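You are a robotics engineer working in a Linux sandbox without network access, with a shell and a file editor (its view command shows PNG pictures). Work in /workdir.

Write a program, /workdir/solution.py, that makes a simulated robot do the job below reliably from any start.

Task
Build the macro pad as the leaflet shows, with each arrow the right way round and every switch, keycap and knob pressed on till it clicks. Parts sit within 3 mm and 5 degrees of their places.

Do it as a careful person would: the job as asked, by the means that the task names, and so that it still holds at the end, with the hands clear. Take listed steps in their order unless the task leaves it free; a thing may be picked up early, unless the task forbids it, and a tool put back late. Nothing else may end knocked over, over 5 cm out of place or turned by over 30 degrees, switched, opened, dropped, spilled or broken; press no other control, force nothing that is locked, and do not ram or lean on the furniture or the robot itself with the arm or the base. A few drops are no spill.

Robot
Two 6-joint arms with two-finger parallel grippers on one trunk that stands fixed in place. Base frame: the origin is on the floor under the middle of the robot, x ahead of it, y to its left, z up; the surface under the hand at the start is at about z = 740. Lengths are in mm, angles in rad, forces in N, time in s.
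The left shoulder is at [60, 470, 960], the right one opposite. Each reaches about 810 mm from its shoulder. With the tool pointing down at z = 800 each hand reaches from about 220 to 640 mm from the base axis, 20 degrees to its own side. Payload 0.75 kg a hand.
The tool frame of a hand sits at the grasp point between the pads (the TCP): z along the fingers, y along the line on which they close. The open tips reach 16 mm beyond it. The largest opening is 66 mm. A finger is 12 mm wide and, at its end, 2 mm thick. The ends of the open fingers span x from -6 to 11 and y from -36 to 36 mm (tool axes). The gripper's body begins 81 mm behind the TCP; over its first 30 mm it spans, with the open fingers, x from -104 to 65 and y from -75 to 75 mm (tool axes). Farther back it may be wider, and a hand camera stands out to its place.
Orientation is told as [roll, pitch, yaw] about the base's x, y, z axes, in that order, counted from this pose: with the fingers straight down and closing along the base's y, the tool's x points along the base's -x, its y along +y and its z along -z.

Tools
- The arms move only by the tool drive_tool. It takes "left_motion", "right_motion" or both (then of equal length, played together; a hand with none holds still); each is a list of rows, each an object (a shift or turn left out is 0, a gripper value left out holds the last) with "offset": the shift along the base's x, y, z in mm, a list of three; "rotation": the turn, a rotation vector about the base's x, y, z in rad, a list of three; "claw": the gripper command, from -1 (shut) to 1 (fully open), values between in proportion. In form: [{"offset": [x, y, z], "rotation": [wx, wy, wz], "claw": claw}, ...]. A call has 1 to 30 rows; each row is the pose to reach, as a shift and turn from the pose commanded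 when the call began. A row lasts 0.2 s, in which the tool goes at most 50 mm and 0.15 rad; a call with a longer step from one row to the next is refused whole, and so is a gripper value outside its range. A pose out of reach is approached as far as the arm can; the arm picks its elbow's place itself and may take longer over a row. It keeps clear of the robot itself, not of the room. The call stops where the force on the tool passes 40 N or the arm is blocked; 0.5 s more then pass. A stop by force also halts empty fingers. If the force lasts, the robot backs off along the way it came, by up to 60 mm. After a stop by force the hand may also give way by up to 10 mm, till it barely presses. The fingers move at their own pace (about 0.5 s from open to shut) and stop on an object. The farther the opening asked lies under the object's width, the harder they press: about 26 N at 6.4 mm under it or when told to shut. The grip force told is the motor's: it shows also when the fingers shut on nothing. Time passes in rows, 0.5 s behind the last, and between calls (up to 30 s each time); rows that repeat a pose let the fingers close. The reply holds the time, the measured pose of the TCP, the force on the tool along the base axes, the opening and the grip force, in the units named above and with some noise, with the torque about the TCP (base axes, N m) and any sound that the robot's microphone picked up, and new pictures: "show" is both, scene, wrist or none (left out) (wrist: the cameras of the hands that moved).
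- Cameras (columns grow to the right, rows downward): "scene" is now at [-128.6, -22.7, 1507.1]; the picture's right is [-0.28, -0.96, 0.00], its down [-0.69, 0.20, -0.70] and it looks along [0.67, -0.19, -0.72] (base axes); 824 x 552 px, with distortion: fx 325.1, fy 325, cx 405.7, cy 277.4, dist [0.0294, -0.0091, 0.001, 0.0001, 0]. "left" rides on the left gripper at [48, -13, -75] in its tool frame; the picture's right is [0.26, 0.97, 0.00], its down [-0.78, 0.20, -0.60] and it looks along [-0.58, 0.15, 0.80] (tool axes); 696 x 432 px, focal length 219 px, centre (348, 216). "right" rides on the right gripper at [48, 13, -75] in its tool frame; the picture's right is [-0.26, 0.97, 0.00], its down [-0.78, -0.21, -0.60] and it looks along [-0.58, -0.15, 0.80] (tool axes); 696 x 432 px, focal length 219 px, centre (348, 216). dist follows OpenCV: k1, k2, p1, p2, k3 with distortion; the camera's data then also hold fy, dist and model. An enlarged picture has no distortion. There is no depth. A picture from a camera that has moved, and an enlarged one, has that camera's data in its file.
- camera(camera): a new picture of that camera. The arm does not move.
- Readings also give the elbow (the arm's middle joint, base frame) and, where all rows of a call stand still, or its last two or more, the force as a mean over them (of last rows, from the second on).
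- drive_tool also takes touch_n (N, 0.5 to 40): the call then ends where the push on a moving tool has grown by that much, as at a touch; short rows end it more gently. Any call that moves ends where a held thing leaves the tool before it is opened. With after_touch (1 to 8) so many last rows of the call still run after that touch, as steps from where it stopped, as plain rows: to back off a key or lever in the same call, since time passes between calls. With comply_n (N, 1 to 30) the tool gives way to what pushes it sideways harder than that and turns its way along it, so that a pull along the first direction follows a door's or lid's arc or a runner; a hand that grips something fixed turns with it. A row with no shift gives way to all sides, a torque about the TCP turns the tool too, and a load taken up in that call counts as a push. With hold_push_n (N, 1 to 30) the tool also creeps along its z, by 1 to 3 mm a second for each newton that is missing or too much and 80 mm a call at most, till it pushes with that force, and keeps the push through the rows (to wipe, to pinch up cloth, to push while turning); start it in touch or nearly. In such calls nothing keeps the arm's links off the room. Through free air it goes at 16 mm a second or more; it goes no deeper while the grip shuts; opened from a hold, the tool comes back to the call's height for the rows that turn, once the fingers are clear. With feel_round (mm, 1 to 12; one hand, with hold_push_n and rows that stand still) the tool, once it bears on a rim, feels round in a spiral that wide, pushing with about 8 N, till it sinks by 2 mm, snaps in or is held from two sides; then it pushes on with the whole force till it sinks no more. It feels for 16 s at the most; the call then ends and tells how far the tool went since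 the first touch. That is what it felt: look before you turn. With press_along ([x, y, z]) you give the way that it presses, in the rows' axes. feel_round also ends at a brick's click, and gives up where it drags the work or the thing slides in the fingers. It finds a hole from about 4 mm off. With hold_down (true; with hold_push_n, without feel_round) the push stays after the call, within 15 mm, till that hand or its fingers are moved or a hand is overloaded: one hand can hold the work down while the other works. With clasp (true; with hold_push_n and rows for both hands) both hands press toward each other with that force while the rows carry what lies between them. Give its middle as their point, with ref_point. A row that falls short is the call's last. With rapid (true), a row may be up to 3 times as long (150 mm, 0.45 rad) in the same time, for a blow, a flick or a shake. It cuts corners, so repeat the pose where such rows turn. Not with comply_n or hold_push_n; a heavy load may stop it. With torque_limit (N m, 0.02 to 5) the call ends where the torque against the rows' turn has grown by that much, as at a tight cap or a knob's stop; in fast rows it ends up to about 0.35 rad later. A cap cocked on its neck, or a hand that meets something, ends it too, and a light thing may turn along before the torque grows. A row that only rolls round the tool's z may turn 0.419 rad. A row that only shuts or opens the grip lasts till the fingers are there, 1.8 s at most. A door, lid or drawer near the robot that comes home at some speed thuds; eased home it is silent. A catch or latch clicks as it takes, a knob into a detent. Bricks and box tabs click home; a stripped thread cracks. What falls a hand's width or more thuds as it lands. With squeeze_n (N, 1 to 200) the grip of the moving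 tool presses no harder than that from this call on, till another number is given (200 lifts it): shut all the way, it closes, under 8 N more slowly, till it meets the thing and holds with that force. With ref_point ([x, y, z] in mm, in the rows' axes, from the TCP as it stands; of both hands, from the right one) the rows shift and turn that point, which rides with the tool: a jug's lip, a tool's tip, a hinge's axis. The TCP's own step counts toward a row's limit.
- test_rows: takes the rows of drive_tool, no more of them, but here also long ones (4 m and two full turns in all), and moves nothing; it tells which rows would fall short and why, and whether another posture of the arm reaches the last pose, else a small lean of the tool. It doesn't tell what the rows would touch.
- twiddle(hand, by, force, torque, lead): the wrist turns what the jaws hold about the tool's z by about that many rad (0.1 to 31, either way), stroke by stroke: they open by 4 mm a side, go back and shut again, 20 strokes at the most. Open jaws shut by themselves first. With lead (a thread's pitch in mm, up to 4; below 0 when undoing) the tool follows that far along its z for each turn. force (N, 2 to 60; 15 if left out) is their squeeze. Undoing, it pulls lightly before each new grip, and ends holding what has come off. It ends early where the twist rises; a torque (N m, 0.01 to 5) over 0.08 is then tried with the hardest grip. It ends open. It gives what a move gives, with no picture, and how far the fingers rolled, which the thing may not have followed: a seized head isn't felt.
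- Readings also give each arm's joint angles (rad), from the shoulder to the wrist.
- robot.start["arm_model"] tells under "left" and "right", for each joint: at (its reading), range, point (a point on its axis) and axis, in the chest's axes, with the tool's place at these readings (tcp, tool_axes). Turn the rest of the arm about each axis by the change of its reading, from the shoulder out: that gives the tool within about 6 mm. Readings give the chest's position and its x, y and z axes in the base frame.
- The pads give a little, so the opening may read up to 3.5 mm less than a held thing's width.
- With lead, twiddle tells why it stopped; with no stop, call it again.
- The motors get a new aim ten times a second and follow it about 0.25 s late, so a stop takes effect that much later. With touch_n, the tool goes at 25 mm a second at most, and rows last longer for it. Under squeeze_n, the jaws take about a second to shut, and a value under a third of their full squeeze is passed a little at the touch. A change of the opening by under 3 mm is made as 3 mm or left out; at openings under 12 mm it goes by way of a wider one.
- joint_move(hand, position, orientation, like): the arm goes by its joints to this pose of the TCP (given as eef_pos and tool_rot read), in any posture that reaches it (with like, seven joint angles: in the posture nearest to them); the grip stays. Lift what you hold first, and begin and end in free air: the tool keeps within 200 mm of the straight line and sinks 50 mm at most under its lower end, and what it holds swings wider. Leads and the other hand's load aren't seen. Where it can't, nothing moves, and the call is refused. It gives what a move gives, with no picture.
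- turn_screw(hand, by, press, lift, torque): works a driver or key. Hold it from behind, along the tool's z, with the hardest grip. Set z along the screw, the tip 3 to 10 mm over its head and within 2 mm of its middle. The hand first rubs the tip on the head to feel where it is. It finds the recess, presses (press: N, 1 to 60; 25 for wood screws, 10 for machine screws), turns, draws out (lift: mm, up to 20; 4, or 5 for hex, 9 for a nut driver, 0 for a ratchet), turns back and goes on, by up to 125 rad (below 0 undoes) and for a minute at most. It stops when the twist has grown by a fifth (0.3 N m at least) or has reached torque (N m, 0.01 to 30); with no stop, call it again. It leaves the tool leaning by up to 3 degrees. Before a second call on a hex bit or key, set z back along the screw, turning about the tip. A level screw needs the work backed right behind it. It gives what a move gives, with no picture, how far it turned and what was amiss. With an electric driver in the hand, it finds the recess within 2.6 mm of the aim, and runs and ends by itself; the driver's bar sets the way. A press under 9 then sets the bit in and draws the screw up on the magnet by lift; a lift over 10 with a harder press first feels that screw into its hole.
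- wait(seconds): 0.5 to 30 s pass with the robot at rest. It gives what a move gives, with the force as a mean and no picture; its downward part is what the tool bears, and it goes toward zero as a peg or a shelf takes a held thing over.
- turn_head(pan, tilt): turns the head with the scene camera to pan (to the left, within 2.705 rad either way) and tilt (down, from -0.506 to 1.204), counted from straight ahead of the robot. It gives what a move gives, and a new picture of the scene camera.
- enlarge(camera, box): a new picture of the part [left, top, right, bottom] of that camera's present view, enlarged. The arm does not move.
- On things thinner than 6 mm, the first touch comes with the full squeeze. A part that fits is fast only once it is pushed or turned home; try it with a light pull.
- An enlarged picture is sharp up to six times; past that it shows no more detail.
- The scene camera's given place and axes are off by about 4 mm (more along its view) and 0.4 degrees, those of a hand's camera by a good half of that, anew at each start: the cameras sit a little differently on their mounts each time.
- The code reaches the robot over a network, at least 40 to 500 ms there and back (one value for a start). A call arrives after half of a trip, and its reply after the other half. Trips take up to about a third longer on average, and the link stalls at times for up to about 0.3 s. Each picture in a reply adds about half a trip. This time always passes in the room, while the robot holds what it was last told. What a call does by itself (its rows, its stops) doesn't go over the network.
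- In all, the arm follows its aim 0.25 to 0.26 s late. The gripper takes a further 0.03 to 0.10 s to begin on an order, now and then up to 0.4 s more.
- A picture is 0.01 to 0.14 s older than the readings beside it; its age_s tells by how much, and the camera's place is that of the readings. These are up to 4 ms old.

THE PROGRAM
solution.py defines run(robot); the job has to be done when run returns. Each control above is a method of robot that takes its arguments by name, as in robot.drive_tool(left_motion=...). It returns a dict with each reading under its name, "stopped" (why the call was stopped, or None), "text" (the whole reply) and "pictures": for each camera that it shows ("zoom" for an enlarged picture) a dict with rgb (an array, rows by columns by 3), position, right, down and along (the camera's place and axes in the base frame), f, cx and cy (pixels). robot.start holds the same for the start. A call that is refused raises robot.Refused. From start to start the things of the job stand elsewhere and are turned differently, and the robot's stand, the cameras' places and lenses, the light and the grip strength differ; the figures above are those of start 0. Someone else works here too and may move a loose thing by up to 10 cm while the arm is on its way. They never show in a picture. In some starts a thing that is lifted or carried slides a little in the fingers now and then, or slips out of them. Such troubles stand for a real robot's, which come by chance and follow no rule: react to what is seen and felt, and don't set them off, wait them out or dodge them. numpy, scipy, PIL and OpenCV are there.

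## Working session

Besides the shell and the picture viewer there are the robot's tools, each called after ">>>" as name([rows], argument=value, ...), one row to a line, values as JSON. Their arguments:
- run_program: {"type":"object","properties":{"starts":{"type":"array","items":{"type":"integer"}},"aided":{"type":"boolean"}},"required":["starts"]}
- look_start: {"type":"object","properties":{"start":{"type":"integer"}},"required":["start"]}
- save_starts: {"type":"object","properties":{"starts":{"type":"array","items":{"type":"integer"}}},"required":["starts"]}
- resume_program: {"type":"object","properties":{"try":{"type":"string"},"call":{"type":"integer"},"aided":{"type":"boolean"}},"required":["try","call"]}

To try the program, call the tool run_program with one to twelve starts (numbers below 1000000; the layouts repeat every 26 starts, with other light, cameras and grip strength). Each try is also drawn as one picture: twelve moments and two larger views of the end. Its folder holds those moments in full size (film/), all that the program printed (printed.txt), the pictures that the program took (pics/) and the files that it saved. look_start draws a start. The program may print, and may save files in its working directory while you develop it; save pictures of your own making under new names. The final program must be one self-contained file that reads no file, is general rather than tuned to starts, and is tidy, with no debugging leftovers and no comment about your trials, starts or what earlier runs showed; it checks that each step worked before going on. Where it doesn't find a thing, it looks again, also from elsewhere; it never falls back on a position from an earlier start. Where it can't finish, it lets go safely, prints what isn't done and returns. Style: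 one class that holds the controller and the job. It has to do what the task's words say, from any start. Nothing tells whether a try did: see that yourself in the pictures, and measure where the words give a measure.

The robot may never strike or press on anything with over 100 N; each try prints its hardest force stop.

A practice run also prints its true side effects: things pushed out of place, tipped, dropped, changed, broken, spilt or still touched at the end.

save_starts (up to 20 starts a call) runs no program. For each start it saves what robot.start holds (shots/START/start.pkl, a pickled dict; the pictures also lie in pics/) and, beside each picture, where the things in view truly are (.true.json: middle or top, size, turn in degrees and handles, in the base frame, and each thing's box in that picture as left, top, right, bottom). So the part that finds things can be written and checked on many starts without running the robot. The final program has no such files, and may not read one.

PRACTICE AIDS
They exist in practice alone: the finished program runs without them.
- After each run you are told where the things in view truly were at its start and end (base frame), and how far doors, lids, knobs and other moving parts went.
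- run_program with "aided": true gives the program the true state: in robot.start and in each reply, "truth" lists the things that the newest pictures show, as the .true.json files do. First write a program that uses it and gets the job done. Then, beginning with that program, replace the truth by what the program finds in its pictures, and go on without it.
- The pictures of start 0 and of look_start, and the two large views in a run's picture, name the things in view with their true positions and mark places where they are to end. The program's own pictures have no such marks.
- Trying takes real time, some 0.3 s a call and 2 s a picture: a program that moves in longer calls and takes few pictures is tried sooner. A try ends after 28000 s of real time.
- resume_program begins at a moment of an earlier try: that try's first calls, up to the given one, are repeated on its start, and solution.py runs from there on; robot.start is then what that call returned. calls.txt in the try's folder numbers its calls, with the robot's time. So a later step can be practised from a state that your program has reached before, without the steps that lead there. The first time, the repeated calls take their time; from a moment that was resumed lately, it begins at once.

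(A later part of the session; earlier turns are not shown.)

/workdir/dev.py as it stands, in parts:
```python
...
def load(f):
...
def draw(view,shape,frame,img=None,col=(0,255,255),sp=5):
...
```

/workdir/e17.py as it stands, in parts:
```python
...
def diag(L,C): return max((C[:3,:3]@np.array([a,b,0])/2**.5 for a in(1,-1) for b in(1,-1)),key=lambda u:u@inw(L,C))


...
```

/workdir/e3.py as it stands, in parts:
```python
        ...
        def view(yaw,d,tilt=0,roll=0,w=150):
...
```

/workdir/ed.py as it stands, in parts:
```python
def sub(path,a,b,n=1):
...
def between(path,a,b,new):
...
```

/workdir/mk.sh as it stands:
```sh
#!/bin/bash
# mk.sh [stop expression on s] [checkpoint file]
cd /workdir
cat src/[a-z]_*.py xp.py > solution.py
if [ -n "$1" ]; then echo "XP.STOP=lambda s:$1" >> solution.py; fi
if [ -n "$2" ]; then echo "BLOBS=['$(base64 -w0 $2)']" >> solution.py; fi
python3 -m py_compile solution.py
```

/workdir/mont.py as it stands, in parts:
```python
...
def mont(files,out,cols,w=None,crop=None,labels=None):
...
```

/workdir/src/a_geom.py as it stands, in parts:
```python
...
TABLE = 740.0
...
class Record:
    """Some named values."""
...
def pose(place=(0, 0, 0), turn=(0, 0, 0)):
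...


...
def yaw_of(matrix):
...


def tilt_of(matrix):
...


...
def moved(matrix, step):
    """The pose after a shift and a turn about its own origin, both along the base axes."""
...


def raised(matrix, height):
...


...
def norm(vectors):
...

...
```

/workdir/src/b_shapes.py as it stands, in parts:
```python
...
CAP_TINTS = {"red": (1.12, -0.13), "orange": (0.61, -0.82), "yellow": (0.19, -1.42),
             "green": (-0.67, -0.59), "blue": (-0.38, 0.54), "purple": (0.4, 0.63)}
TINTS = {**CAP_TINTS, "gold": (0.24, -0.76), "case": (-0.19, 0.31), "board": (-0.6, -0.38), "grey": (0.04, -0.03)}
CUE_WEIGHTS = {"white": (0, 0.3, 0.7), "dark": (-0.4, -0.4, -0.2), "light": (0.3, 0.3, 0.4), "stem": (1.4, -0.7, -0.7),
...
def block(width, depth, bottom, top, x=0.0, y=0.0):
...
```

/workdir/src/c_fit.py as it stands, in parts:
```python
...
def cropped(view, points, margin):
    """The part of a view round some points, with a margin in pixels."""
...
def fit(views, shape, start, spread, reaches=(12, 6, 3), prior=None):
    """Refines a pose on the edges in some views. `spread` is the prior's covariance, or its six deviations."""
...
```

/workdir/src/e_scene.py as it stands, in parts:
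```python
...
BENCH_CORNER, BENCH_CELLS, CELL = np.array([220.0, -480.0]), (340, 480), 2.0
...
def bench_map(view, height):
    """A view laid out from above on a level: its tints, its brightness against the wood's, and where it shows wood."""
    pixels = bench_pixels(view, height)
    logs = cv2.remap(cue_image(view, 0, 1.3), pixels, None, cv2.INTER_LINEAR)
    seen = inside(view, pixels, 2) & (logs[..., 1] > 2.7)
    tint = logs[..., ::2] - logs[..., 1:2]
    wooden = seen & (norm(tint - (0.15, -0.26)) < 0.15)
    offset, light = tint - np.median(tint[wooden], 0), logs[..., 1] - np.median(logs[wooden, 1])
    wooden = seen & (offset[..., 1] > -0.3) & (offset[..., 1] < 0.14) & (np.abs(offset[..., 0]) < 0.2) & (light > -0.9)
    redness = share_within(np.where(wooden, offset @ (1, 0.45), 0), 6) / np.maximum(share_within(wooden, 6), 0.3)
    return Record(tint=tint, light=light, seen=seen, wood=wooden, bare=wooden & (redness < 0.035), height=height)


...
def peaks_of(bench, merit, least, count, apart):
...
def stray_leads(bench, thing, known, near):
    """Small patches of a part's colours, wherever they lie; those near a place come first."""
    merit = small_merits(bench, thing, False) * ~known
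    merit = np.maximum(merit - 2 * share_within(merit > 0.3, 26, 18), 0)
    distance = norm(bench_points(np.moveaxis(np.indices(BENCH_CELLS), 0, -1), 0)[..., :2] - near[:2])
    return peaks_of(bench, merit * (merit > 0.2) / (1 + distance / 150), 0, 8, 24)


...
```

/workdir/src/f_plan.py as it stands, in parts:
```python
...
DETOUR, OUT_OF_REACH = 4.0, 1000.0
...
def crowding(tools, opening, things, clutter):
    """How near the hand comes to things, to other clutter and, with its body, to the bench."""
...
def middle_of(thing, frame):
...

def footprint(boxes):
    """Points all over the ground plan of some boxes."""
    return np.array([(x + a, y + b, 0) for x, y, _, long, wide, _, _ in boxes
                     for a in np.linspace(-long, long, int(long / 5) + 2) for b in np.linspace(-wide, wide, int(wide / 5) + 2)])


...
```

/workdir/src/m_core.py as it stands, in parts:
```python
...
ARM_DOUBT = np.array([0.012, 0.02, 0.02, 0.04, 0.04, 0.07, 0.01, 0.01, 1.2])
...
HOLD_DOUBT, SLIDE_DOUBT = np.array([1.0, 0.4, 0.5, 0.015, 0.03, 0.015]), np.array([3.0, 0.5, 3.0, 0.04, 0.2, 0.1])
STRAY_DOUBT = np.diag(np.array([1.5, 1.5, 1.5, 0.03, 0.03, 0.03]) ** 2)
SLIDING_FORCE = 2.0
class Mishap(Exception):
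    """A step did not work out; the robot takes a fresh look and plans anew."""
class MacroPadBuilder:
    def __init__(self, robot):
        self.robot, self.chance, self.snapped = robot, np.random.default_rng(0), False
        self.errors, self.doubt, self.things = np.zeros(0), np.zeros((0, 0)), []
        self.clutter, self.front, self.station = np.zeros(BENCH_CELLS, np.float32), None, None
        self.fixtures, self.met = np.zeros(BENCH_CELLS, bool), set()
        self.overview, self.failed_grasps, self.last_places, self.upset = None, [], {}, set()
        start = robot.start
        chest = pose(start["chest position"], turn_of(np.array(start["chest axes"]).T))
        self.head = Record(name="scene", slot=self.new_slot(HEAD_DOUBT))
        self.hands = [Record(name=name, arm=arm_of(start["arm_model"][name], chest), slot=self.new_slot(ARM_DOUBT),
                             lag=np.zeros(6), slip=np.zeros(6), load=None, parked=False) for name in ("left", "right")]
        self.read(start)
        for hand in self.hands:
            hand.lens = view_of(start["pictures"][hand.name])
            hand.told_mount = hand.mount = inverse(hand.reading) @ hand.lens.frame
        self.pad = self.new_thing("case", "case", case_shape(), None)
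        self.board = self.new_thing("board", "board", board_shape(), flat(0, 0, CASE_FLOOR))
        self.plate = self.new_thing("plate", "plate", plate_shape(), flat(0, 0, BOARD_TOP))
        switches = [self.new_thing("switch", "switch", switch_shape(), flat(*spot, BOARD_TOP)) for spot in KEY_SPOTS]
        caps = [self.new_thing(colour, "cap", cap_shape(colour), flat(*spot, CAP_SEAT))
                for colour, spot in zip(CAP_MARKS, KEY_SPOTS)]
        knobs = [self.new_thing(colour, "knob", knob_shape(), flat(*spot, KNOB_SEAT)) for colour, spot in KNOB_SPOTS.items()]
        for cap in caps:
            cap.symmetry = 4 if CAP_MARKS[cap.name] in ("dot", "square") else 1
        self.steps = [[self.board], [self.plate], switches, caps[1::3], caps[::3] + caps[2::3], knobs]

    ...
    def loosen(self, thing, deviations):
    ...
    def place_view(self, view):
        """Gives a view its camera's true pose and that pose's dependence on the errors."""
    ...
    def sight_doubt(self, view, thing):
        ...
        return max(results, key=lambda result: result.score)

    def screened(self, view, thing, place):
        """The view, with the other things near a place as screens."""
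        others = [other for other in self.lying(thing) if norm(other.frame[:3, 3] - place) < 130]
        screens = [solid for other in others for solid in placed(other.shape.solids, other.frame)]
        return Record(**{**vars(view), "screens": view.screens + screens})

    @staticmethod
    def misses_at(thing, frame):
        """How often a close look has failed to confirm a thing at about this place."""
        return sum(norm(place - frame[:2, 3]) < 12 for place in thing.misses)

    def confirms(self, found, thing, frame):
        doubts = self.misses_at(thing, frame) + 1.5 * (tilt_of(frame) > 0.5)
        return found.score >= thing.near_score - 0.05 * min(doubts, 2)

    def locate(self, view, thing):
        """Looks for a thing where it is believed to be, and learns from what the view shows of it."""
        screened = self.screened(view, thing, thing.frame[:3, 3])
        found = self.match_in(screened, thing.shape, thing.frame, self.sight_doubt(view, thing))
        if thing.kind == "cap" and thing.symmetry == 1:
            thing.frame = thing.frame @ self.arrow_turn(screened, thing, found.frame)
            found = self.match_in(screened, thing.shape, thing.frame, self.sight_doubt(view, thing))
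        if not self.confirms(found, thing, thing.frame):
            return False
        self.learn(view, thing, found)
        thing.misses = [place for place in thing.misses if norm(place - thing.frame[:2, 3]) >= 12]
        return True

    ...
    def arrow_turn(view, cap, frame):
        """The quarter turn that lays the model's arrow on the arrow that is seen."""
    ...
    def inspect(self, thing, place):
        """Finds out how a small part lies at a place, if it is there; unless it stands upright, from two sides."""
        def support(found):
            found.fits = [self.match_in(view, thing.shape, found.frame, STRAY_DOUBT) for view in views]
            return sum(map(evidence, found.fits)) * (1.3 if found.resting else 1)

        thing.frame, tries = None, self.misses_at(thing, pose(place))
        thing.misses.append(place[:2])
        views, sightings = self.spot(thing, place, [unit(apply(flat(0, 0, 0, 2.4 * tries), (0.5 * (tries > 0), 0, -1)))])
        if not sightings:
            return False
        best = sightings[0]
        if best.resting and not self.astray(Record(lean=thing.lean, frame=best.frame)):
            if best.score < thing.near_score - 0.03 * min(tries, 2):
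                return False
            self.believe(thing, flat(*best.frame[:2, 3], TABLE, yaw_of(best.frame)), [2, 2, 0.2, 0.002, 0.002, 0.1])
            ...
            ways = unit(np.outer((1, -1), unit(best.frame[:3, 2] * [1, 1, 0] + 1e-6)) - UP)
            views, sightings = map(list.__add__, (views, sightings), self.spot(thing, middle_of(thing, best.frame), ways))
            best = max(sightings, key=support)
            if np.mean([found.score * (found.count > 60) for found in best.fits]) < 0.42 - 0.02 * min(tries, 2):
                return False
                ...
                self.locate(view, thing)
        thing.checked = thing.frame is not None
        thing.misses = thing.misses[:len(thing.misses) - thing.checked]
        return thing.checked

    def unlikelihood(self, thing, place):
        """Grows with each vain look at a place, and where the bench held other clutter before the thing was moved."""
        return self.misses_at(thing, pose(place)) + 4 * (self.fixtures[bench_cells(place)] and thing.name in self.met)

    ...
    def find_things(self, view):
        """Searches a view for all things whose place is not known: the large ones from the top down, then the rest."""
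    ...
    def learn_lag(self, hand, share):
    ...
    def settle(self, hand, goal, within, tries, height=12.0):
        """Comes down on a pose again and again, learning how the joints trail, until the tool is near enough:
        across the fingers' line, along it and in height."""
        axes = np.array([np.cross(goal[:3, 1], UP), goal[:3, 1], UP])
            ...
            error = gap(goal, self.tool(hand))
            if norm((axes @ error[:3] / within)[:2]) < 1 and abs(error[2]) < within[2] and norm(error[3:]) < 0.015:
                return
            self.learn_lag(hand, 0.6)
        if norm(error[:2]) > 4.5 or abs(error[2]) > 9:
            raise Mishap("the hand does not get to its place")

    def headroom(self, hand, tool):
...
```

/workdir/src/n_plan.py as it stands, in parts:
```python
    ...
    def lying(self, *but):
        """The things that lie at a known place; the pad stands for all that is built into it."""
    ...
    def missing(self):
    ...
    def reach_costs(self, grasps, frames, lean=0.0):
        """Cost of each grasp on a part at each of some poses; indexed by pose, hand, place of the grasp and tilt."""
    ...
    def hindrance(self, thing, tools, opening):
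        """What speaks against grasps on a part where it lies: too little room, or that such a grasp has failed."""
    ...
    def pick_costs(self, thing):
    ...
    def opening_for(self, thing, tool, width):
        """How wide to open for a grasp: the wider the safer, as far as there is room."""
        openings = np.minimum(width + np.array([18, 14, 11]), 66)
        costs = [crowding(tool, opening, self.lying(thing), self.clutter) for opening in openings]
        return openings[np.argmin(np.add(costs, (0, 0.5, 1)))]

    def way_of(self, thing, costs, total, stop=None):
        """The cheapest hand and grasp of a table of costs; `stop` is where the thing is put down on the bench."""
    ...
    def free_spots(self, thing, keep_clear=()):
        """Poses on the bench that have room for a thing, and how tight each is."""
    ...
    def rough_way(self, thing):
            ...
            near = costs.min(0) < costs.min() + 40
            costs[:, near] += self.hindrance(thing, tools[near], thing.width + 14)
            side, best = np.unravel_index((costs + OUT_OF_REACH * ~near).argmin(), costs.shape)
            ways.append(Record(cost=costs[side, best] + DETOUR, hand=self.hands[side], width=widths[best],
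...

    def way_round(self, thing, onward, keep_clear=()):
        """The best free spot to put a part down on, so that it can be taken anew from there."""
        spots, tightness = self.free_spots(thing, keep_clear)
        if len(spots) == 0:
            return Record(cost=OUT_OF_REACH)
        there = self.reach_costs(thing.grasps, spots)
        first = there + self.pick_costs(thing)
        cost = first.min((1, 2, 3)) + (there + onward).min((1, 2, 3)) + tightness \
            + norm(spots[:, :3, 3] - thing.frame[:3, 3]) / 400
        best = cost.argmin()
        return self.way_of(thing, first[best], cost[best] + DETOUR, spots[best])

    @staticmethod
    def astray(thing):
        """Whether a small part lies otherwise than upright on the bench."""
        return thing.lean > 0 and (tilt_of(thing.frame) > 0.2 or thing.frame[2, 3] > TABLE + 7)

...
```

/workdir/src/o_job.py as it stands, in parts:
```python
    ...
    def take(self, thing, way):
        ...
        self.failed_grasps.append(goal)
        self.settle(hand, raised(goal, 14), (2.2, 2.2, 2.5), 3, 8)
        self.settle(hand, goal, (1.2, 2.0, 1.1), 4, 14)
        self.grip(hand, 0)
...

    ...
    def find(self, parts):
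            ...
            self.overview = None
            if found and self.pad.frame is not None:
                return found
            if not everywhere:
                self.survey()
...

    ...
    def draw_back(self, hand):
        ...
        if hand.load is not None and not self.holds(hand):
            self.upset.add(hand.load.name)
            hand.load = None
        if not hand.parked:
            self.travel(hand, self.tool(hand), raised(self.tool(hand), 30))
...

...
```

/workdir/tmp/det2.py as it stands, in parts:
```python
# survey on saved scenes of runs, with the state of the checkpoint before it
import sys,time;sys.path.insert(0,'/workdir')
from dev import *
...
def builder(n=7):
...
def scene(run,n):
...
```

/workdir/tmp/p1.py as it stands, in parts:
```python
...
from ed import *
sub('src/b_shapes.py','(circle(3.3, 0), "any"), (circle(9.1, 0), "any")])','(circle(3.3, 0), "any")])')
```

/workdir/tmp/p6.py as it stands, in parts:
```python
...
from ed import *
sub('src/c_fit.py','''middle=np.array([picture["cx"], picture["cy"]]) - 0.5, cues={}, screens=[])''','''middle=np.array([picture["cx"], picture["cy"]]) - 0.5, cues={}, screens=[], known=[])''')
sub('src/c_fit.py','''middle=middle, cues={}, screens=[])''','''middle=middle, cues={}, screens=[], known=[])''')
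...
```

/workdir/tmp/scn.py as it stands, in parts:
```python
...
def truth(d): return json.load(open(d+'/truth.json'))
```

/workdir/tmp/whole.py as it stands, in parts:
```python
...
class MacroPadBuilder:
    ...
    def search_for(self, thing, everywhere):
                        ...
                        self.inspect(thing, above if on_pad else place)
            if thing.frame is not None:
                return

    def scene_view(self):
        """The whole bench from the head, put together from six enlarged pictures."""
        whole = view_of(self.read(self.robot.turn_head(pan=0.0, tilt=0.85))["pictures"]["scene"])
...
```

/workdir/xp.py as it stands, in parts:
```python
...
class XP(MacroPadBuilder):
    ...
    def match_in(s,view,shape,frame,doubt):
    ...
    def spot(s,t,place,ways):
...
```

```bash
cd /workdir && cat ed.py && cat > tmp/p7.py <<'E'
import sys;sys.path.insert(0,'/workdir')
from ed import *
E_,F_,M,N,O=('src/'+x+'.py' for x in ('e_scene','f_plan','m_core','n_plan','o_job'))
# white balance by the wood
sub('src/b_shapes.py','''TINTS = {**CAP_TINTS, "gold": (0.24, -0.76), "case": (-0.19, 0.31), "board": (-0.6, -0.38), "grey": (0.04, -0.03)}''',
'''TINTS = {**CAP_TINTS, "gold": (0.24, -0.76), "case": (-0.19, 0.31), "board": (-0.6, -0.38), "grey": (0.04, -0.04),
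         "wood": (0.15, -0.26)}''')
sub(E_,'''    """A view laid out from above on a level: its tints, its brightness against the wood's, and where it shows wood."""''',
'''    """A view laid out from above on a level: its tints and brightness, gauged by the wood's, and where wood shows."""''')
sub(E_,'''    tint = logs[..., ::2] - logs[..., 1:2]
    wooden = seen & (norm(tint - (0.15, -0.26)) < 0.15)
    offset, light = tint - np.median(tint[wooden], 0), logs[..., 1] - np.median(logs[wooden, 1])
''','''    offset = logs[..., ::2] - logs[..., 1:2] - TINTS["wood"]
    for radius in (0.2, 0.12):
        wooden = seen & (norm(offset) < radius)
        offset -= np.median(offset[wooden], 0)
    light = logs[..., 1] - np.median(logs[wooden, 1])
''')
sub(E_,'''    return Record(tint=tint, light=light, seen=seen, wood=wooden, bare=wooden & (redness < 0.035), height=height)''',
'''    return Record(tint=offset + TINTS["wood"], light=light, seen=seen, wood=wooden, bare=wooden & (redness < 0.035),
                  height=height)''')
sub(E_,'''    return peaks_of(bench, merit * (merit > 0.2) / (1 + distance / 150), 0, 8, 24)''',
'''    return peaks_of(bench, merit * (merit > 0.2) * (distance < 330) / (1 + distance / 150), 0, 8, 24)''')
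# wider refit
sub(M,'''STRAY_DOUBT = np.diag''','''WIDER_DOUBT = np.diag(np.array([2.0, 2.0, 2.0, 0.025, 0.025, 0.01]) ** 2)
STRAY_DOUBT = np.diag''')
between(M,'    def locate(self, view, thing):','        if not self.confirms(found, thing, thing.frame):','''    def match_widely(self, view, thing, doubt, found):
        """The best fit of a large thing if its pose and the arm's errors are less well known than was thought."""
        results = [self.match_in(view, thing.shape, moved(thing.frame, np.r_[depth * view.frame[:3, 2], 0, 0, 0]),
                                 doubt + WIDER_DOUBT) for depth in (-4, 4)]
        results.append(fit([view], thing.shape, found.frame, 2 * (doubt + WIDER_DOUBT), (18, 9, 5, 3), thing.frame))
        return max(results, key=lambda result: result.score)

    def locate(self, view, thing):
        """Looks for a thing where it is believed to be, and learns from what the view shows of it."""
        screened, doubt = self.screened(view, thing, thing.frame[:3, 3]), self.sight_doubt(view, thing)
        found = self.match_in(screened, thing.shape, thing.frame, doubt)
        if thing.kind == "cap" and thing.symmetry == 1:
            thing.frame = thing.frame @ self.arrow_turn(screened, thing, found.frame)
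            found = self.match_in(screened, thing.shape, thing.frame, doubt)
        if not thing.lean and found.score < 0.58:
            wider = self.match_widely(screened, thing, doubt, found)
            if wider.score > max(found.score, thing.near_score) + 0.05:
                found = wider
                self.loosen(view.eye, ARM_DOUBT / 3)
''')
# blocked hand
sub(M,'''        across the fingers' line, along it and in height."""''','''        across the fingers' line, along it and in height. Tells if the hand is free, not held up by something."""''')
sub(M,'''            if norm((axes @ error[:3] / within)[:2]) < 1 and abs(error[2]) < within[2] and norm(error[3:]) < 0.015:
                return
            self.learn_lag(hand, 0.6)
        if norm(error[:2]) > 4.5 or abs(error[2]) > 9:
            raise Mishap("the hand does not get to its place")
''','''            misses, held_up = np.abs(axes @ error[:3]) / within, hand.force[2] > 11 and error[2] > 1.5
            if held_up or norm(misses[:2]) < 1 and misses[2] < 1 and norm(error[3:]) < 0.015:
                break
            self.learn_lag(hand, 0.6)
        if norm(error[:2]) > 4.5 or abs(error[2]) > (6 if held_up else 9):
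            raise Mishap("the hand does not get to its place")
        return not held_up
''')
sub(O,'''        self.settle(hand, raised(goal, 14), (2.2, 2.2, 2.5), 3, 8)
''','''        if not self.settle(hand, raised(goal, 14), (2.2, 2.2, 2.5), 3, 8):
            raise Mishap(f"something is in the way to the {thing.name}")
''')
# narrow openings
sub(N,'''        openings = np.minimum(width + np.array([18, 14, 11]), 66)''','''        openings = np.minimum(width + np.array([18, 14, 11, 7]), 66)''')
sub(N,'''np.add(costs, (0, 0.5, 1))''','''np.add(costs, (0, 0.5, 1, 4))''')
sub(N,'''            costs[:, near] += self.hindrance(thing, tools[near], thing.width + 14)
''','''            costs[:, near] += np.minimum(self.hindrance(thing, tools[near], thing.width + 14),
                                         self.hindrance(thing, tools[near], thing.width + 7) + 3)
''')
# room for the hand at a stop
between(N,'    def way_round(self','    @staticmethod\n    def astray','''    def way_round(self, thing, onward, keep_clear=()):
        """The best free spot to put a part down on, so that it can be taken anew from there."""
        spots, tightness = self.free_spots(thing, keep_clear)
        if len(spots) == 0:
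            return Record(cost=OUT_OF_REACH)
        picks, there = self.pick_costs(thing), self.reach_costs(thing.grasps, spots)
        cost = tightness + norm(spots[:, :3, 3] - thing.frame[:3, 3]) / 400
        few = np.argsort(cost + (there + picks).min((1, 2, 3)) + (there + onward).min((1, 2, 3)))[:60]
        tools = spots[few, None, None, None] @ thing.grasps
        there = there[few] + crowding(tools, min(thing.width + 11, 66), [], self.clutter)
        cost = cost[few] + (there + picks).min((1, 2, 3)) + (there + onward).min((1, 2, 3))
        best = cost.argmin()
        return self.way_of(thing, there[best] + picks, cost[best] + DETOUR, spots[few[best]])

''')
# a fallen part is searched for at once
sub(M,'''        self.fixtures, self.met = np.zeros(BENCH_CELLS, bool), set()''','''        self.fixtures, self.met, self.fallen = np.zeros(BENCH_CELLS, bool), set(), False''')
sub(O,'''            if found and self.pad.frame is not None:
                return found
''','''            if self.pad.frame is not None and len(found) >= (len(parts) if self.fallen and not everywhere else 1):
                self.fallen = False
                return found
''')
sub(O,'''            self.upset.add(hand.load.name)
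            hand.load = None
''','''            self.upset.add(hand.load.name)
            hand.load, self.fallen = None, True
''')
# idioms
sub(M,'''        if best.resting and not self.astray(Record(lean=thing.lean, frame=best.frame)):''','''        if best.resting and upright_on_bench(best.frame):''')
sub(M,'''            views, sightings = map(list.__add__, (views, sightings), self.spot(thing, middle_of(thing, best.frame), ways))
            best = max(sightings, key=support)
''','''            more_views, more_sightings = self.spot(thing, middle_of(thing, best.frame), ways)
            views += more_views
            best = max(sightings + more_sightings, key=support)
''')
sub(N,'''        return thing.lean > 0 and (tilt_of(thing.frame) > 0.2 or thing.frame[2, 3] > TABLE + 7)''','''        return thing.lean > 0 and not upright_on_bench(thing.frame)''')
sub(F_,'''def footprint(boxes):''','''def upright_on_bench(frame):
    return tilt_of(frame) < 0.2 and frame[2, 3] < TABLE + 7


def footprint(boxes):''')
sub(M,'''        thing.checked = thing.frame is not None
        thing.misses = thing.misses[:len(thing.misses) - thing.checked]
        return thing.checked
''','''        if thing.frame is not None:
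            thing.checked = True
            self.forget_misses(thing, place)
        return thing.frame is not None
''')
sub(M,'''        thing.misses = [place for place in thing.misses if norm(place - thing.frame[:2, 3]) >= 12]
''','''        self.forget_misses(thing, thing.frame[:3, 3])
''')
sub(M,'''    @staticmethod
    def misses_at(thing, frame):
        """How often a close look has failed to confirm a thing at about this place."""
        return sum(norm(place - frame[:2, 3]) < 12 for place in thing.misses)

    def confirms(self, found, thing, frame):
        doubts = self.misses_at(thing, frame) + 1.5 * (tilt_of(frame) > 0.5)
''','''    @staticmethod
    def misses_at(thing, place):
        """How often a close look has failed to confirm a thing at about this place."""
        return sum(norm(miss - place[:2]) < 12 for miss in thing.misses)

    @staticmethod
    def forget_misses(thing, place):
        thing.misses = [miss for miss in thing.misses if norm(miss - place[:2]) >= 12]

    def confirms(self, found, thing):
        doubts = self.misses_at(thing, thing.frame[:3, 3]) + 1.5 * (tilt_of(thing.frame) > 0.5)
''')
sub(M,'if not self.confirms(found, thing, thing.frame):','if not self.confirms(found, thing):')
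sub(M,'None, self.misses_at(thing, pose(place))','None, self.misses_at(thing, place)')
sub(M,'return self.misses_at(thing, pose(place)) + 4','return self.misses_at(thing, place) + 4')
E
cp -r src src_v9 && python3 tmp/p7.py && ./mk.sh && cat > tmp/t11.py <<'E'
# detection in the first head picture of all saved starts
import sys;sys.path.insert(0,'/workdir/tmp')
from det2 import *
seen=set();k=0
for run in sorted(glob.glob('runs/0[234]*_start*')):
    st=run.split('start')[1]
    if st in seen or not os.path.exists(run+'/scene_0011.pkl') or not os.path.exists(run+'/truth.jsonl'): continue
    seen.add(st);k+=1
    if k%2!=int(sys.argv[1]): continue
    T=[]
    for l in open(run+'/truth.jsonl'):
        n,t=json.loads(l)
        if n>11: break
        T+=t
    s=builder();v=scene(run,11);v.eye=s.head;s.place_view(v);s.find_things(v);bad=[]
    for t in s.lying():
        key={'switch':'key switch','cap':t.name+' keycap','knob':t.name+' knob'}.get(t.kind,t.kind)
        c=[norm(np.array(x['centre'][:2])-middle_of(t,t.frame)[:2]) for x in T if key in x['name'] and 'rest' not in x['name']]
        if c and min(c)>16: bad.append((t.name,t.frame[:2,3].round().tolist()))
    if bad or s.missing(): print(st,'MISSING',[t.name for t in s.missing()],'BAD',bad,s.msg,flush=True)
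print('done',k)
E
(python3 tmp/t11.py 0 > tmp/o1.txt & python3 tmp/t11.py 1 > tmp/o2.txt; wait); cat tmp/o1.txt tmp/o2.txt | cut -c1-220
```

```text
def sub(path,a,b,n=1):
    s=open(path).read(); assert s.count(a)>=1,(path,a); open(path,'w').write(s.replace(a,b,n))
def between(path,a,b,new):
    s=open(path).read(); i=s.index(a); j=len(s) if b is None else s.index(b,i+1); open(path,'w').write(s[:i]+new+s[j:])
3 MISSING ['switch', 'switch', 'switch', 'switch'] BAD []  pla:84,33 boa:67,46 cas:50 swi: red:75,29 ora:70,15 yel:64,28 gre:72,24 blu:74,33 pur:72 gol:71,15 sil:53,46
10 MISSING [] BAD [('board', [572.0, 46.0])]  pla:83,32 boa:53,40 cas:46 swi:58 red:65,29 ora:64 yel:58,33 gre:56,24 blu:66,31 pur:62 gol:69,23 sil:53,25
19 MISSING ['switch', 'switch', 'switch'] BAD []  pla:86,35 boa:74,47 cas:50 swi: red:71,29 ora:76,18 yel:68,25 gre:77,25 blu:77,33 pur:77 gol:72,18 sil:57,43
11 MISSING ['switch'] BAD []  pla:85,34 boa:74 cas:57 swi: red:79,33 ora:76,21 yel:73,35 gre:77,28 blu:76,33 pur:76 gol:71,21 sil:46,21
9 MISSING ['switch'] BAD []  pla:85,33 boa:73,43 cas:68 swi: red:79,34 ora:75,18 yel:68,28 gre:77,27 blu:79,36 pur:75 gol:73,20 sil:55,41
32 MISSING ['switch', 'switch'] BAD []  pla:84,33 boa:74,45 cas:61 swi: red:80,35 ora:76,17 yel:67,29 gre:75,32 blu:76,35 pur:77 gol:71,23 sil:60,27
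37 MISSING ['switch'] BAD []  pla:85,31 boa:75,45 cas:64 swi: red:78,34 ora:76,23 yel:63,26 gre:80,28 blu:78,36 pur:79 gol:73,17 sil:52,24
39 MISSING ['switch'] BAD []  pla:82,33 boa:71 cas:67 swi: red:75,32 ora:71 yel:71,28 gre:74,25 blu:74,33 pur:74 gol:65 sil:53,45
47 MISSING ['switch', 'switch', 'switch'] BAD []  pla:81,33 boa:69,43 cas:59 swi: red:77,37 ora:70,22 yel:68,29 gre:65,27 blu:67,34 pur:70 gol:72,28 sil:59,50
58 MISSING ['switch', 'switch'] BAD []  pla:83,27 boa:75,46 cas:54 swi: red:80,36 ora:73,16 yel:70,30 gre:77,28 blu:69,33 pur:77 gol:66,21 sil:55,29
63 MISSING ['switch', 'switch'] BAD []  pla:82,31 boa:72 cas:58 swi: red:75,34 ora:73 yel:66,25 gre:75,31 blu:75,36 pur:76 gol:71,25 sil:49,23
65 MISSING ['switch'] BAD []  pla:84,33 boa:71,40 cas:53 swi: red:69,30 ora:70,25 yel:64,27 gre:69,24 blu:70,30 pur:71 gol:67 sil:56,45
79 MISSING ['switch', 'switch', 'switch'] BAD []  pla:85,34 boa:74,46 cas:51 swi: red:83,37 ora:78,17 yel:82,33 gre:79,27 blu:81,36 pur:82 gol:70,26 sil:52,30
87 MISSING ['switch', 'switch'] BAD []  pla:83,32 boa:72 cas:50 swi: red:74,32 ora:69,19 yel:66,29 gre:72,27 blu:71,32 pur:67 gol:71 sil:56,28
105 MISSING ['switch', 'switch', 'switch', 'switch'] BAD []  pla:86,33 boa:75,45 cas:62 swi: red:76,33 ora:75,14 yel:75,27 gre:73,25 blu:79,35 pur:78 gol:69,25 sil:52,35
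113 MISSING ['switch', 'switch'] BAD []  pla:81,32 boa:72,43 cas:63 swi: red:74,36 ora:71,18 yel:69,29 gre:72,28 blu:74,34 pur:72 gol:68,24 sil:50,42
120 MISSING [] BAD [('board', [548.0, 86.0])]  pla:82,32 boa:54 cas:65 swi:58 red:77,34 ora:71 yel:63,26 gre:72,26 blu:76,35 pur:81 gol:71,20 sil:50,33
done 49
1 MISSING ['switch', 'switch', 'switch', 'switch'] BAD []  pla:83,33 boa:68,40 cas:64 swi: red:75,35 ora:71,24 yel:61,31 gre:64,26 blu:65,32 pur:71 gol:72,25 sil:53,39
6 MISSING ['switch', 'switch'] BAD []  pla:85,33 boa:72,45 cas:66 swi: red:77,31 ora:69,16 yel:61,25 gre:72,29 blu:64,34 pur:71 gol:66,16 sil:58,29
20 MISSING ['red'] BAD []  pla:84,34 boa:74,45 cas:65 swi:49 red:34,34 ora:75,23 yel:74,29 gre:78,27 blu:77,33 pur:80 gol:73,25 sil:56,28
8 MISSING ['switch'] BAD []  pla:86,28 boa:72,48 cas:67 swi: red:81,35 ora:77,16 yel:69,28 gre:80,27 blu:80,35 pur:80 gol:72,24 sil:53,43
27 MISSING ['switch', 'switch', 'switch'] BAD []  pla:85,32 boa:73,44 cas:65 swi: red:78,33 ora:76 yel:78,28 gre:71,25 blu:74,31 pur:75 gol:70,26 sil:51,30
35 MISSING ['switch', 'switch'] BAD []  pla:85,34 boa:72,40 cas:57 swi: red:76,37 ora:72,19 yel:67,29 gre:73,29 blu:76,35 pur:72 gol:72 sil:56,46
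55 MISSING ['switch', 'switch', 'switch', 'switch'] BAD []  pla:85,35 boa:70,47 cas:57 swi: red:81,36 ora:78,21 yel:74,32 gre:78,27 blu:79,36 pur:80 gol:74,25 sil:59,45
60 MISSING ['switch'] BAD []  pla:84,33 boa:71,46 cas:58 swi: red:82,36 ora:78,23 yel:74,32 gre:75,28 blu:76,36 pur:80 gol:73,28 sil:55,30
77 MISSING ['switch'] BAD []  pla:85,32 boa:76,45 cas:60 swi:13 red:80,34 ora:77,17 yel:67,24 gre:80,29 blu:79,36 pur:79 gol:72,23 sil:57,29
81 MISSING ['switch', 'switch', 'switch', 'switch'] BAD []  pla:84,31 boa:69,46 cas:60 swi: red:78,32 ora:71 yel:64,29 gre:72,25 blu:76,34 pur:75 gol:71,26 sil:60,50
107 MISSING ['switch', 'switch', 'switch', 'switch'] BAD []  pla:82,32 boa:69,46 cas:62 swi: red:80,34 ora:72,17 yel:69,29 gre:72,26 blu:75,35 pur:78 gol:70,30 sil:53,45
123 MISSING ['switch', 'switch', 'switch'] BAD []  pla:85,33 boa:71,45 cas:42 swi: red:78,39 ora:74,18 yel:79,29 gre:74,26 blu:73,33 pur:76 gol:71,22 sil:50,32
done 49
```

```bash
cd /workdir && cat > tmp/t12.py <<'E'
import sys;sys.path.insert(0,'/workdir/tmp')
from det2 import *
ims=[]
for st,name in ((10,'board'),(120,'board'),(20,'red')):
    run=[r for r in sorted(glob.glob(f'runs/0[234]*_start{st}')) if os.path.exists(r+'/scene_0011.pkl') and os.path.exists(r+'/truth.jsonl')][0]
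    T=[x for l in list(open(run+'/truth.jsonl'))[:8] for x in json.loads(l)[1] if name in x['name'] and 'rest' not in x['name'] and 'plug' not in x['name']];print(run,T[:1])
    s=builder();v=scene(run,11);v.eye=s.head;s.place_view(v);s.find_things(v)
    t=[t for t in s.things if t.name==name][0];c=cropped(v,np.array(T[0]['centre'])+block(200,200,0,1),0)
    if t.frame is not None: print(t.frame[:3,3],np.degrees(yaw_of(t.frame)),np.degrees(tilt_of(t.frame)))
    ims.append(c.rgb if t.frame is None else draw(c,t.shape,t.frame))
mont(ims,'tmp/m.png',3,520)
E
python3 tmp/t12.py; grep -E 'board' runs/041_start120/log.txt | head -8 | cut -c1-170; sed -n 1,32p runs/041_start120/log.txt | grep ' 112 ' | cut -c1-150
```

```text
runs/032_start10 [{'name': 'keypad circuit board', 'centre': [586.0, 59.0, 749.0], 'size': [124.0, 56.0, 19.0], 'yaw': -104.0, 'tilt': 0, 'foot_top_z': [740.0, 759.0]}]
[571.891  45.649 751.184] -104.92782312649621 3.97117085165831
runs/041_start120 [{'name': 'keypad circuit board', 'centre': [565.0, 82.0, 749.0], 'size': [124.0, 56.0, 19.0], 'yaw': -177.0, 'tilt': 0, 'foot_top_z': [740.0, 759.0]}]
[548.301  86.468 749.109] -176.2046144596103 1.7516726526804773
runs/034_start20 []
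   adopt board 1 [(0.56, 547.0, 86.0), (0.32, 558.0, 86.0)]
   adopt board 1 [(0.6, 559.0, 84.0), (0.33, 576.0, 84.0)]
[97 226s] take board left  tool tilt 0.45 lean -0.02 cost 4.5 at [560.  83. 745.] -177 tilt 1 stop None
[99 230s] take board left  tool tilt 0.44 lean 0.0 cost 4.6 at [567.  83. 738.] -176 tilt 1 stop None
[116 263s] laid board [-0.7  0.8 -0.6 -0.7  0.1 -0. ] True
     fit 18 112 0.0 0 [0. 0. 0. 0. 0. 0.] sd [5.4 1.6 6.7 2.4 2.4 0.4]
     fit 26 112 0.66 462 [ 12.8  -4.6 -12.6   0.1  -0.7  -0.2] sd [5.4 1.6 6.6 2.4 2.4 0.4]Traceback (most recent call last):
  File "/workdir/tmp/t12.py", line 8, in <module>
    t=[t for t in s.things if t.name==name][0];c=cropped(v,np.array(T[0]['centre'])+block(200,200,0,1),0)
                                                                    ~^^^
IndexError: list index out of range
```

View /workdir/tmp/m.png

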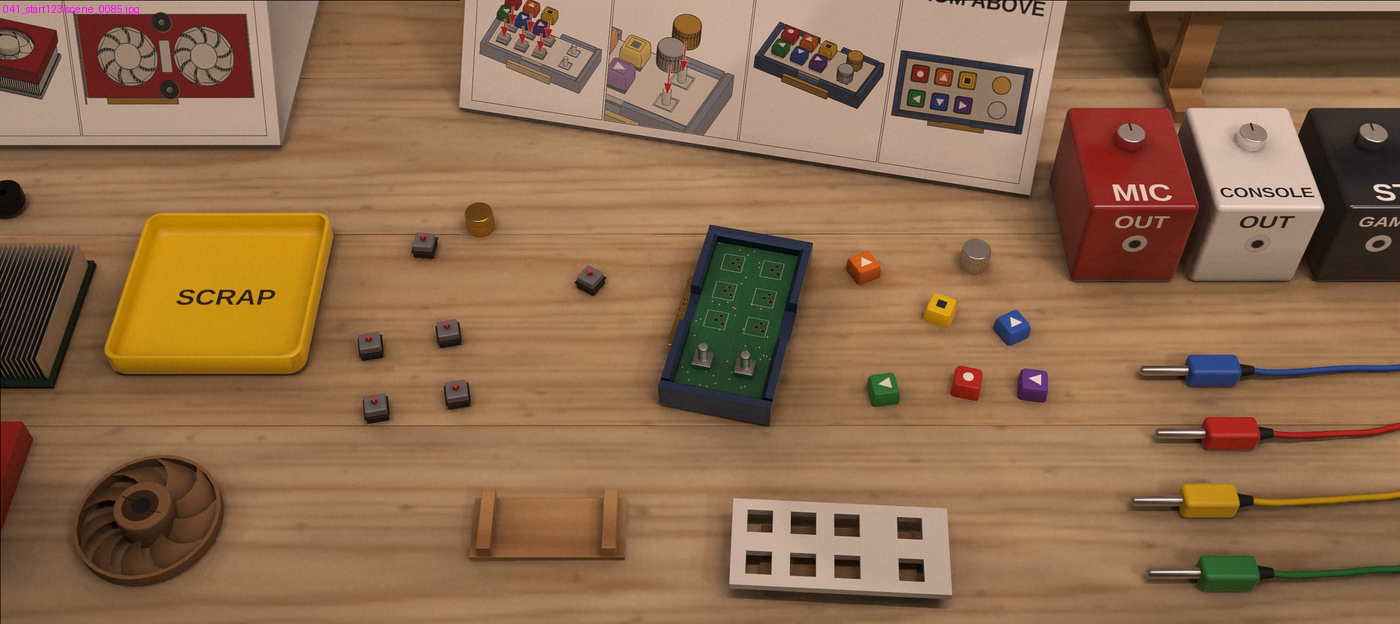

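```bash
cd /workdir && cat src/a_geom.py src/d_arm.py && ./mk.sh && sed -i 's/screens=\[\])/screens=[],known=[])/' tmp/all.py
```

```text
"""Builds the macro pad of the leaflet: board, plate, six switches, six keycaps, two knobs.

Lengths are in mm, angles in rad. A pose is a 4 x 4 matrix. A part's frame has its origin in the middle of its
underside, x to the leaflet's right, y to the leaflet's back and z up.
"""
import contextlib
import itertools
from collections import Counter

import cv2
import numpy as np
from scipy.ndimage import maximum_filter1d
from scipy.spatial import ConvexHull
from scipy.spatial.transform import Rotation

TABLE = 740.0
UP = np.array([0.0, 0.0, 1.0])
DOWNWARD = np.diag([-1.0, 1.0, -1.0, 1.0])


class Record:
    """Some named values."""

    def __init__(self, **values):
        vars(self).update(values)


# ---------------------------------------------------------------- poses

def pose(place=(0, 0, 0), turn=(0, 0, 0)):
    matrix = np.eye(4)
    matrix[:3, :3] = cv2.Rodrigues(np.asarray(turn, float))[0]
    matrix[:3, 3] = place
    return matrix


def flat(x, y, z, yaw=0.0):
    return pose((x, y, z), (0, 0, yaw))


def inverse(matrix):
    result = np.eye(4)
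    result[:3, :3] = matrix[:3, :3].T
    result[:3, 3] = -matrix[:3, :3].T @ matrix[:3, 3]
    return result


def apply(matrix, points):
    return np.asarray(points, float) @ matrix[:3, :3].T + matrix[:3, 3]


def turn_of(matrix):
    return Rotation.from_matrix(matrix[:3, :3]).as_rotvec()


def yaw_of(matrix):
    return np.arctan2(matrix[1, 0] - matrix[0, 1], matrix[0, 0] + matrix[1, 1])


def tilt_of(matrix):
    return np.arccos(np.clip(matrix[2, 2], -1, 1))


def gap(start, end):
    """Shift and turn, along the base axes, that lead from one pose to another."""
    return np.r_[end[:3, 3] - start[:3, 3], turn_of(end[:3, :3] @ start[:3, :3].T)]


def moved(matrix, step):
    """The pose after a shift and a turn about its own origin, both along the base axes."""
    result = pose(turn=step[3:] if len(step) > 3 else (0, 0, 0)) @ matrix
    result[:3, 3] = matrix[:3, 3] + step[:3]
    return result


def raised(matrix, height):
    return moved(matrix, height * UP)


def shifted(poses, offsets):
    """Many poses, each after a shift along the base axes."""
    result = np.array(poses)
    result[..., :3, 3] += offsets
    return result


def apply_each(poses, points):
    return np.asarray(points, float) @ np.swapaxes(poses[..., :3, :3], -1, -2) + poses[..., None, :3, 3]


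def lever(offset):
    """Turns a small shift and turn of one point of a body into those of another point, this far away."""
    result = np.eye(6)
    result[:3, 3:] = np.cross(offset, np.eye(3))
    return result


def wrap(angle, period=2 * np.pi):
    return (angle + period / 2) % period - period / 2


def norm(vectors):
    return np.linalg.norm(vectors, axis=-1)


def unit(vectors):
    return vectors / norm(vectors)[..., None]


# ---------------------------------------------------------------- the arms' kinematics

def arm_of(model, chest):
    """The six joints of an arm in the base frame, with the tool's pose at the model's joint angles."""
    used = [index for index, (low, high) in enumerate(model["range"]) if high > low]
    points, axes = apply(chest, model["point"])[used], np.array(model["axis"])[used] @ chest[:3, :3].T
    tool = np.eye(4)
    tool[:3, :3] = Rotation.from_matrix(np.array(model["tool_axes"]).T).as_matrix()
    tool[:3, 3] = model["tcp"]
    tool = chest @ tool
    links = norm(np.diff([points[1], points[2], points[4], tool[:3, 3]], axis=0))
    arm = Record(points=points, axes=axes / norm(axes)[:, None], tool=tool, shoulder=points[1], links=links,
                 at=np.array(model["at"])[used], limits=np.array(model["range"])[used])
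    arm.zero = arm.at[:5] - bends(arm, tool)
    return arm


def chain(arm, angles):
    """The tool's pose at these joint angles, and its shift and turn per radian of each joint."""
    frame, points, axes = np.eye(4), [], []
    for point, axis, angle in zip(arm.points, arm.axes, angles - arm.at):
        points.append(apply(frame, point))
        axes.append(frame[:3, :3] @ axis)
        turn = pose(turn=axis * angle)
        turn[:3, 3] = point - turn[:3, :3] @ point
        frame = frame @ turn
    tool = frame @ arm.tool
    return tool, np.c_[np.cross(axes, tool[:3, 3] - points), axes].T


def wrist_of(arm, tool):
    """The wrist's middle as seen from the shoulder."""
    return tool[:3, 3] - arm.links[2] * tool[:3, 2] - arm.shoulder


def bends(arm, tool):
    """The first five joint angles, up to constants, from the triangle of shoulder, elbow and wrist."""
    upper, lower, _ = arm.links
    wrist = wrist_of(arm, tool)
    span = min(norm(wrist), upper + lower - 1)
    bearing, slope = np.arctan2(wrist[1], wrist[0]), np.arcsin(wrist[2] / norm(wrist))
    rise = slope + np.arccos((upper ** 2 + span ** 2 - lower ** 2) / (2 * upper * span))
    fall = slope - np.arccos((lower ** 2 + span ** 2 - upper ** 2) / (2 * lower * span))
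    ahead, left, up = tool[:3, 2] @ (flat(0, 0, 0, bearing) @ pose(turn=(0, -fall, 0)))[:3, :3]
    side = np.sign(arm.axes[0, 2])
    return np.array([side * bearing, -rise, rise - fall, side * np.arctan2(left, -up), np.arccos(np.clip(ahead, -1, 1))])


def solve(arm, tool):
    """The joint angles for a pose of the tool, with the elbow up."""
    angles = np.r_[bends(arm, tool) + arm.zero, 0.0]
    reached, slopes = chain(arm, angles)
    angles[5] = gap(reached, tool)[3:] @ slopes[3:, 5]
    scale = np.array([1, 1, 1, 200, 200, 200.0])
    for _ in range(2):
        reached, slopes = chain(arm, angles)
        slopes = slopes * scale[:, None]
        step = np.linalg.solve(slopes.T @ slopes + 4 * np.eye(6), slopes.T @ (gap(reached, tool) * scale))
        angles = angles + np.clip(step, -0.02, 0.02)
    return angles
```

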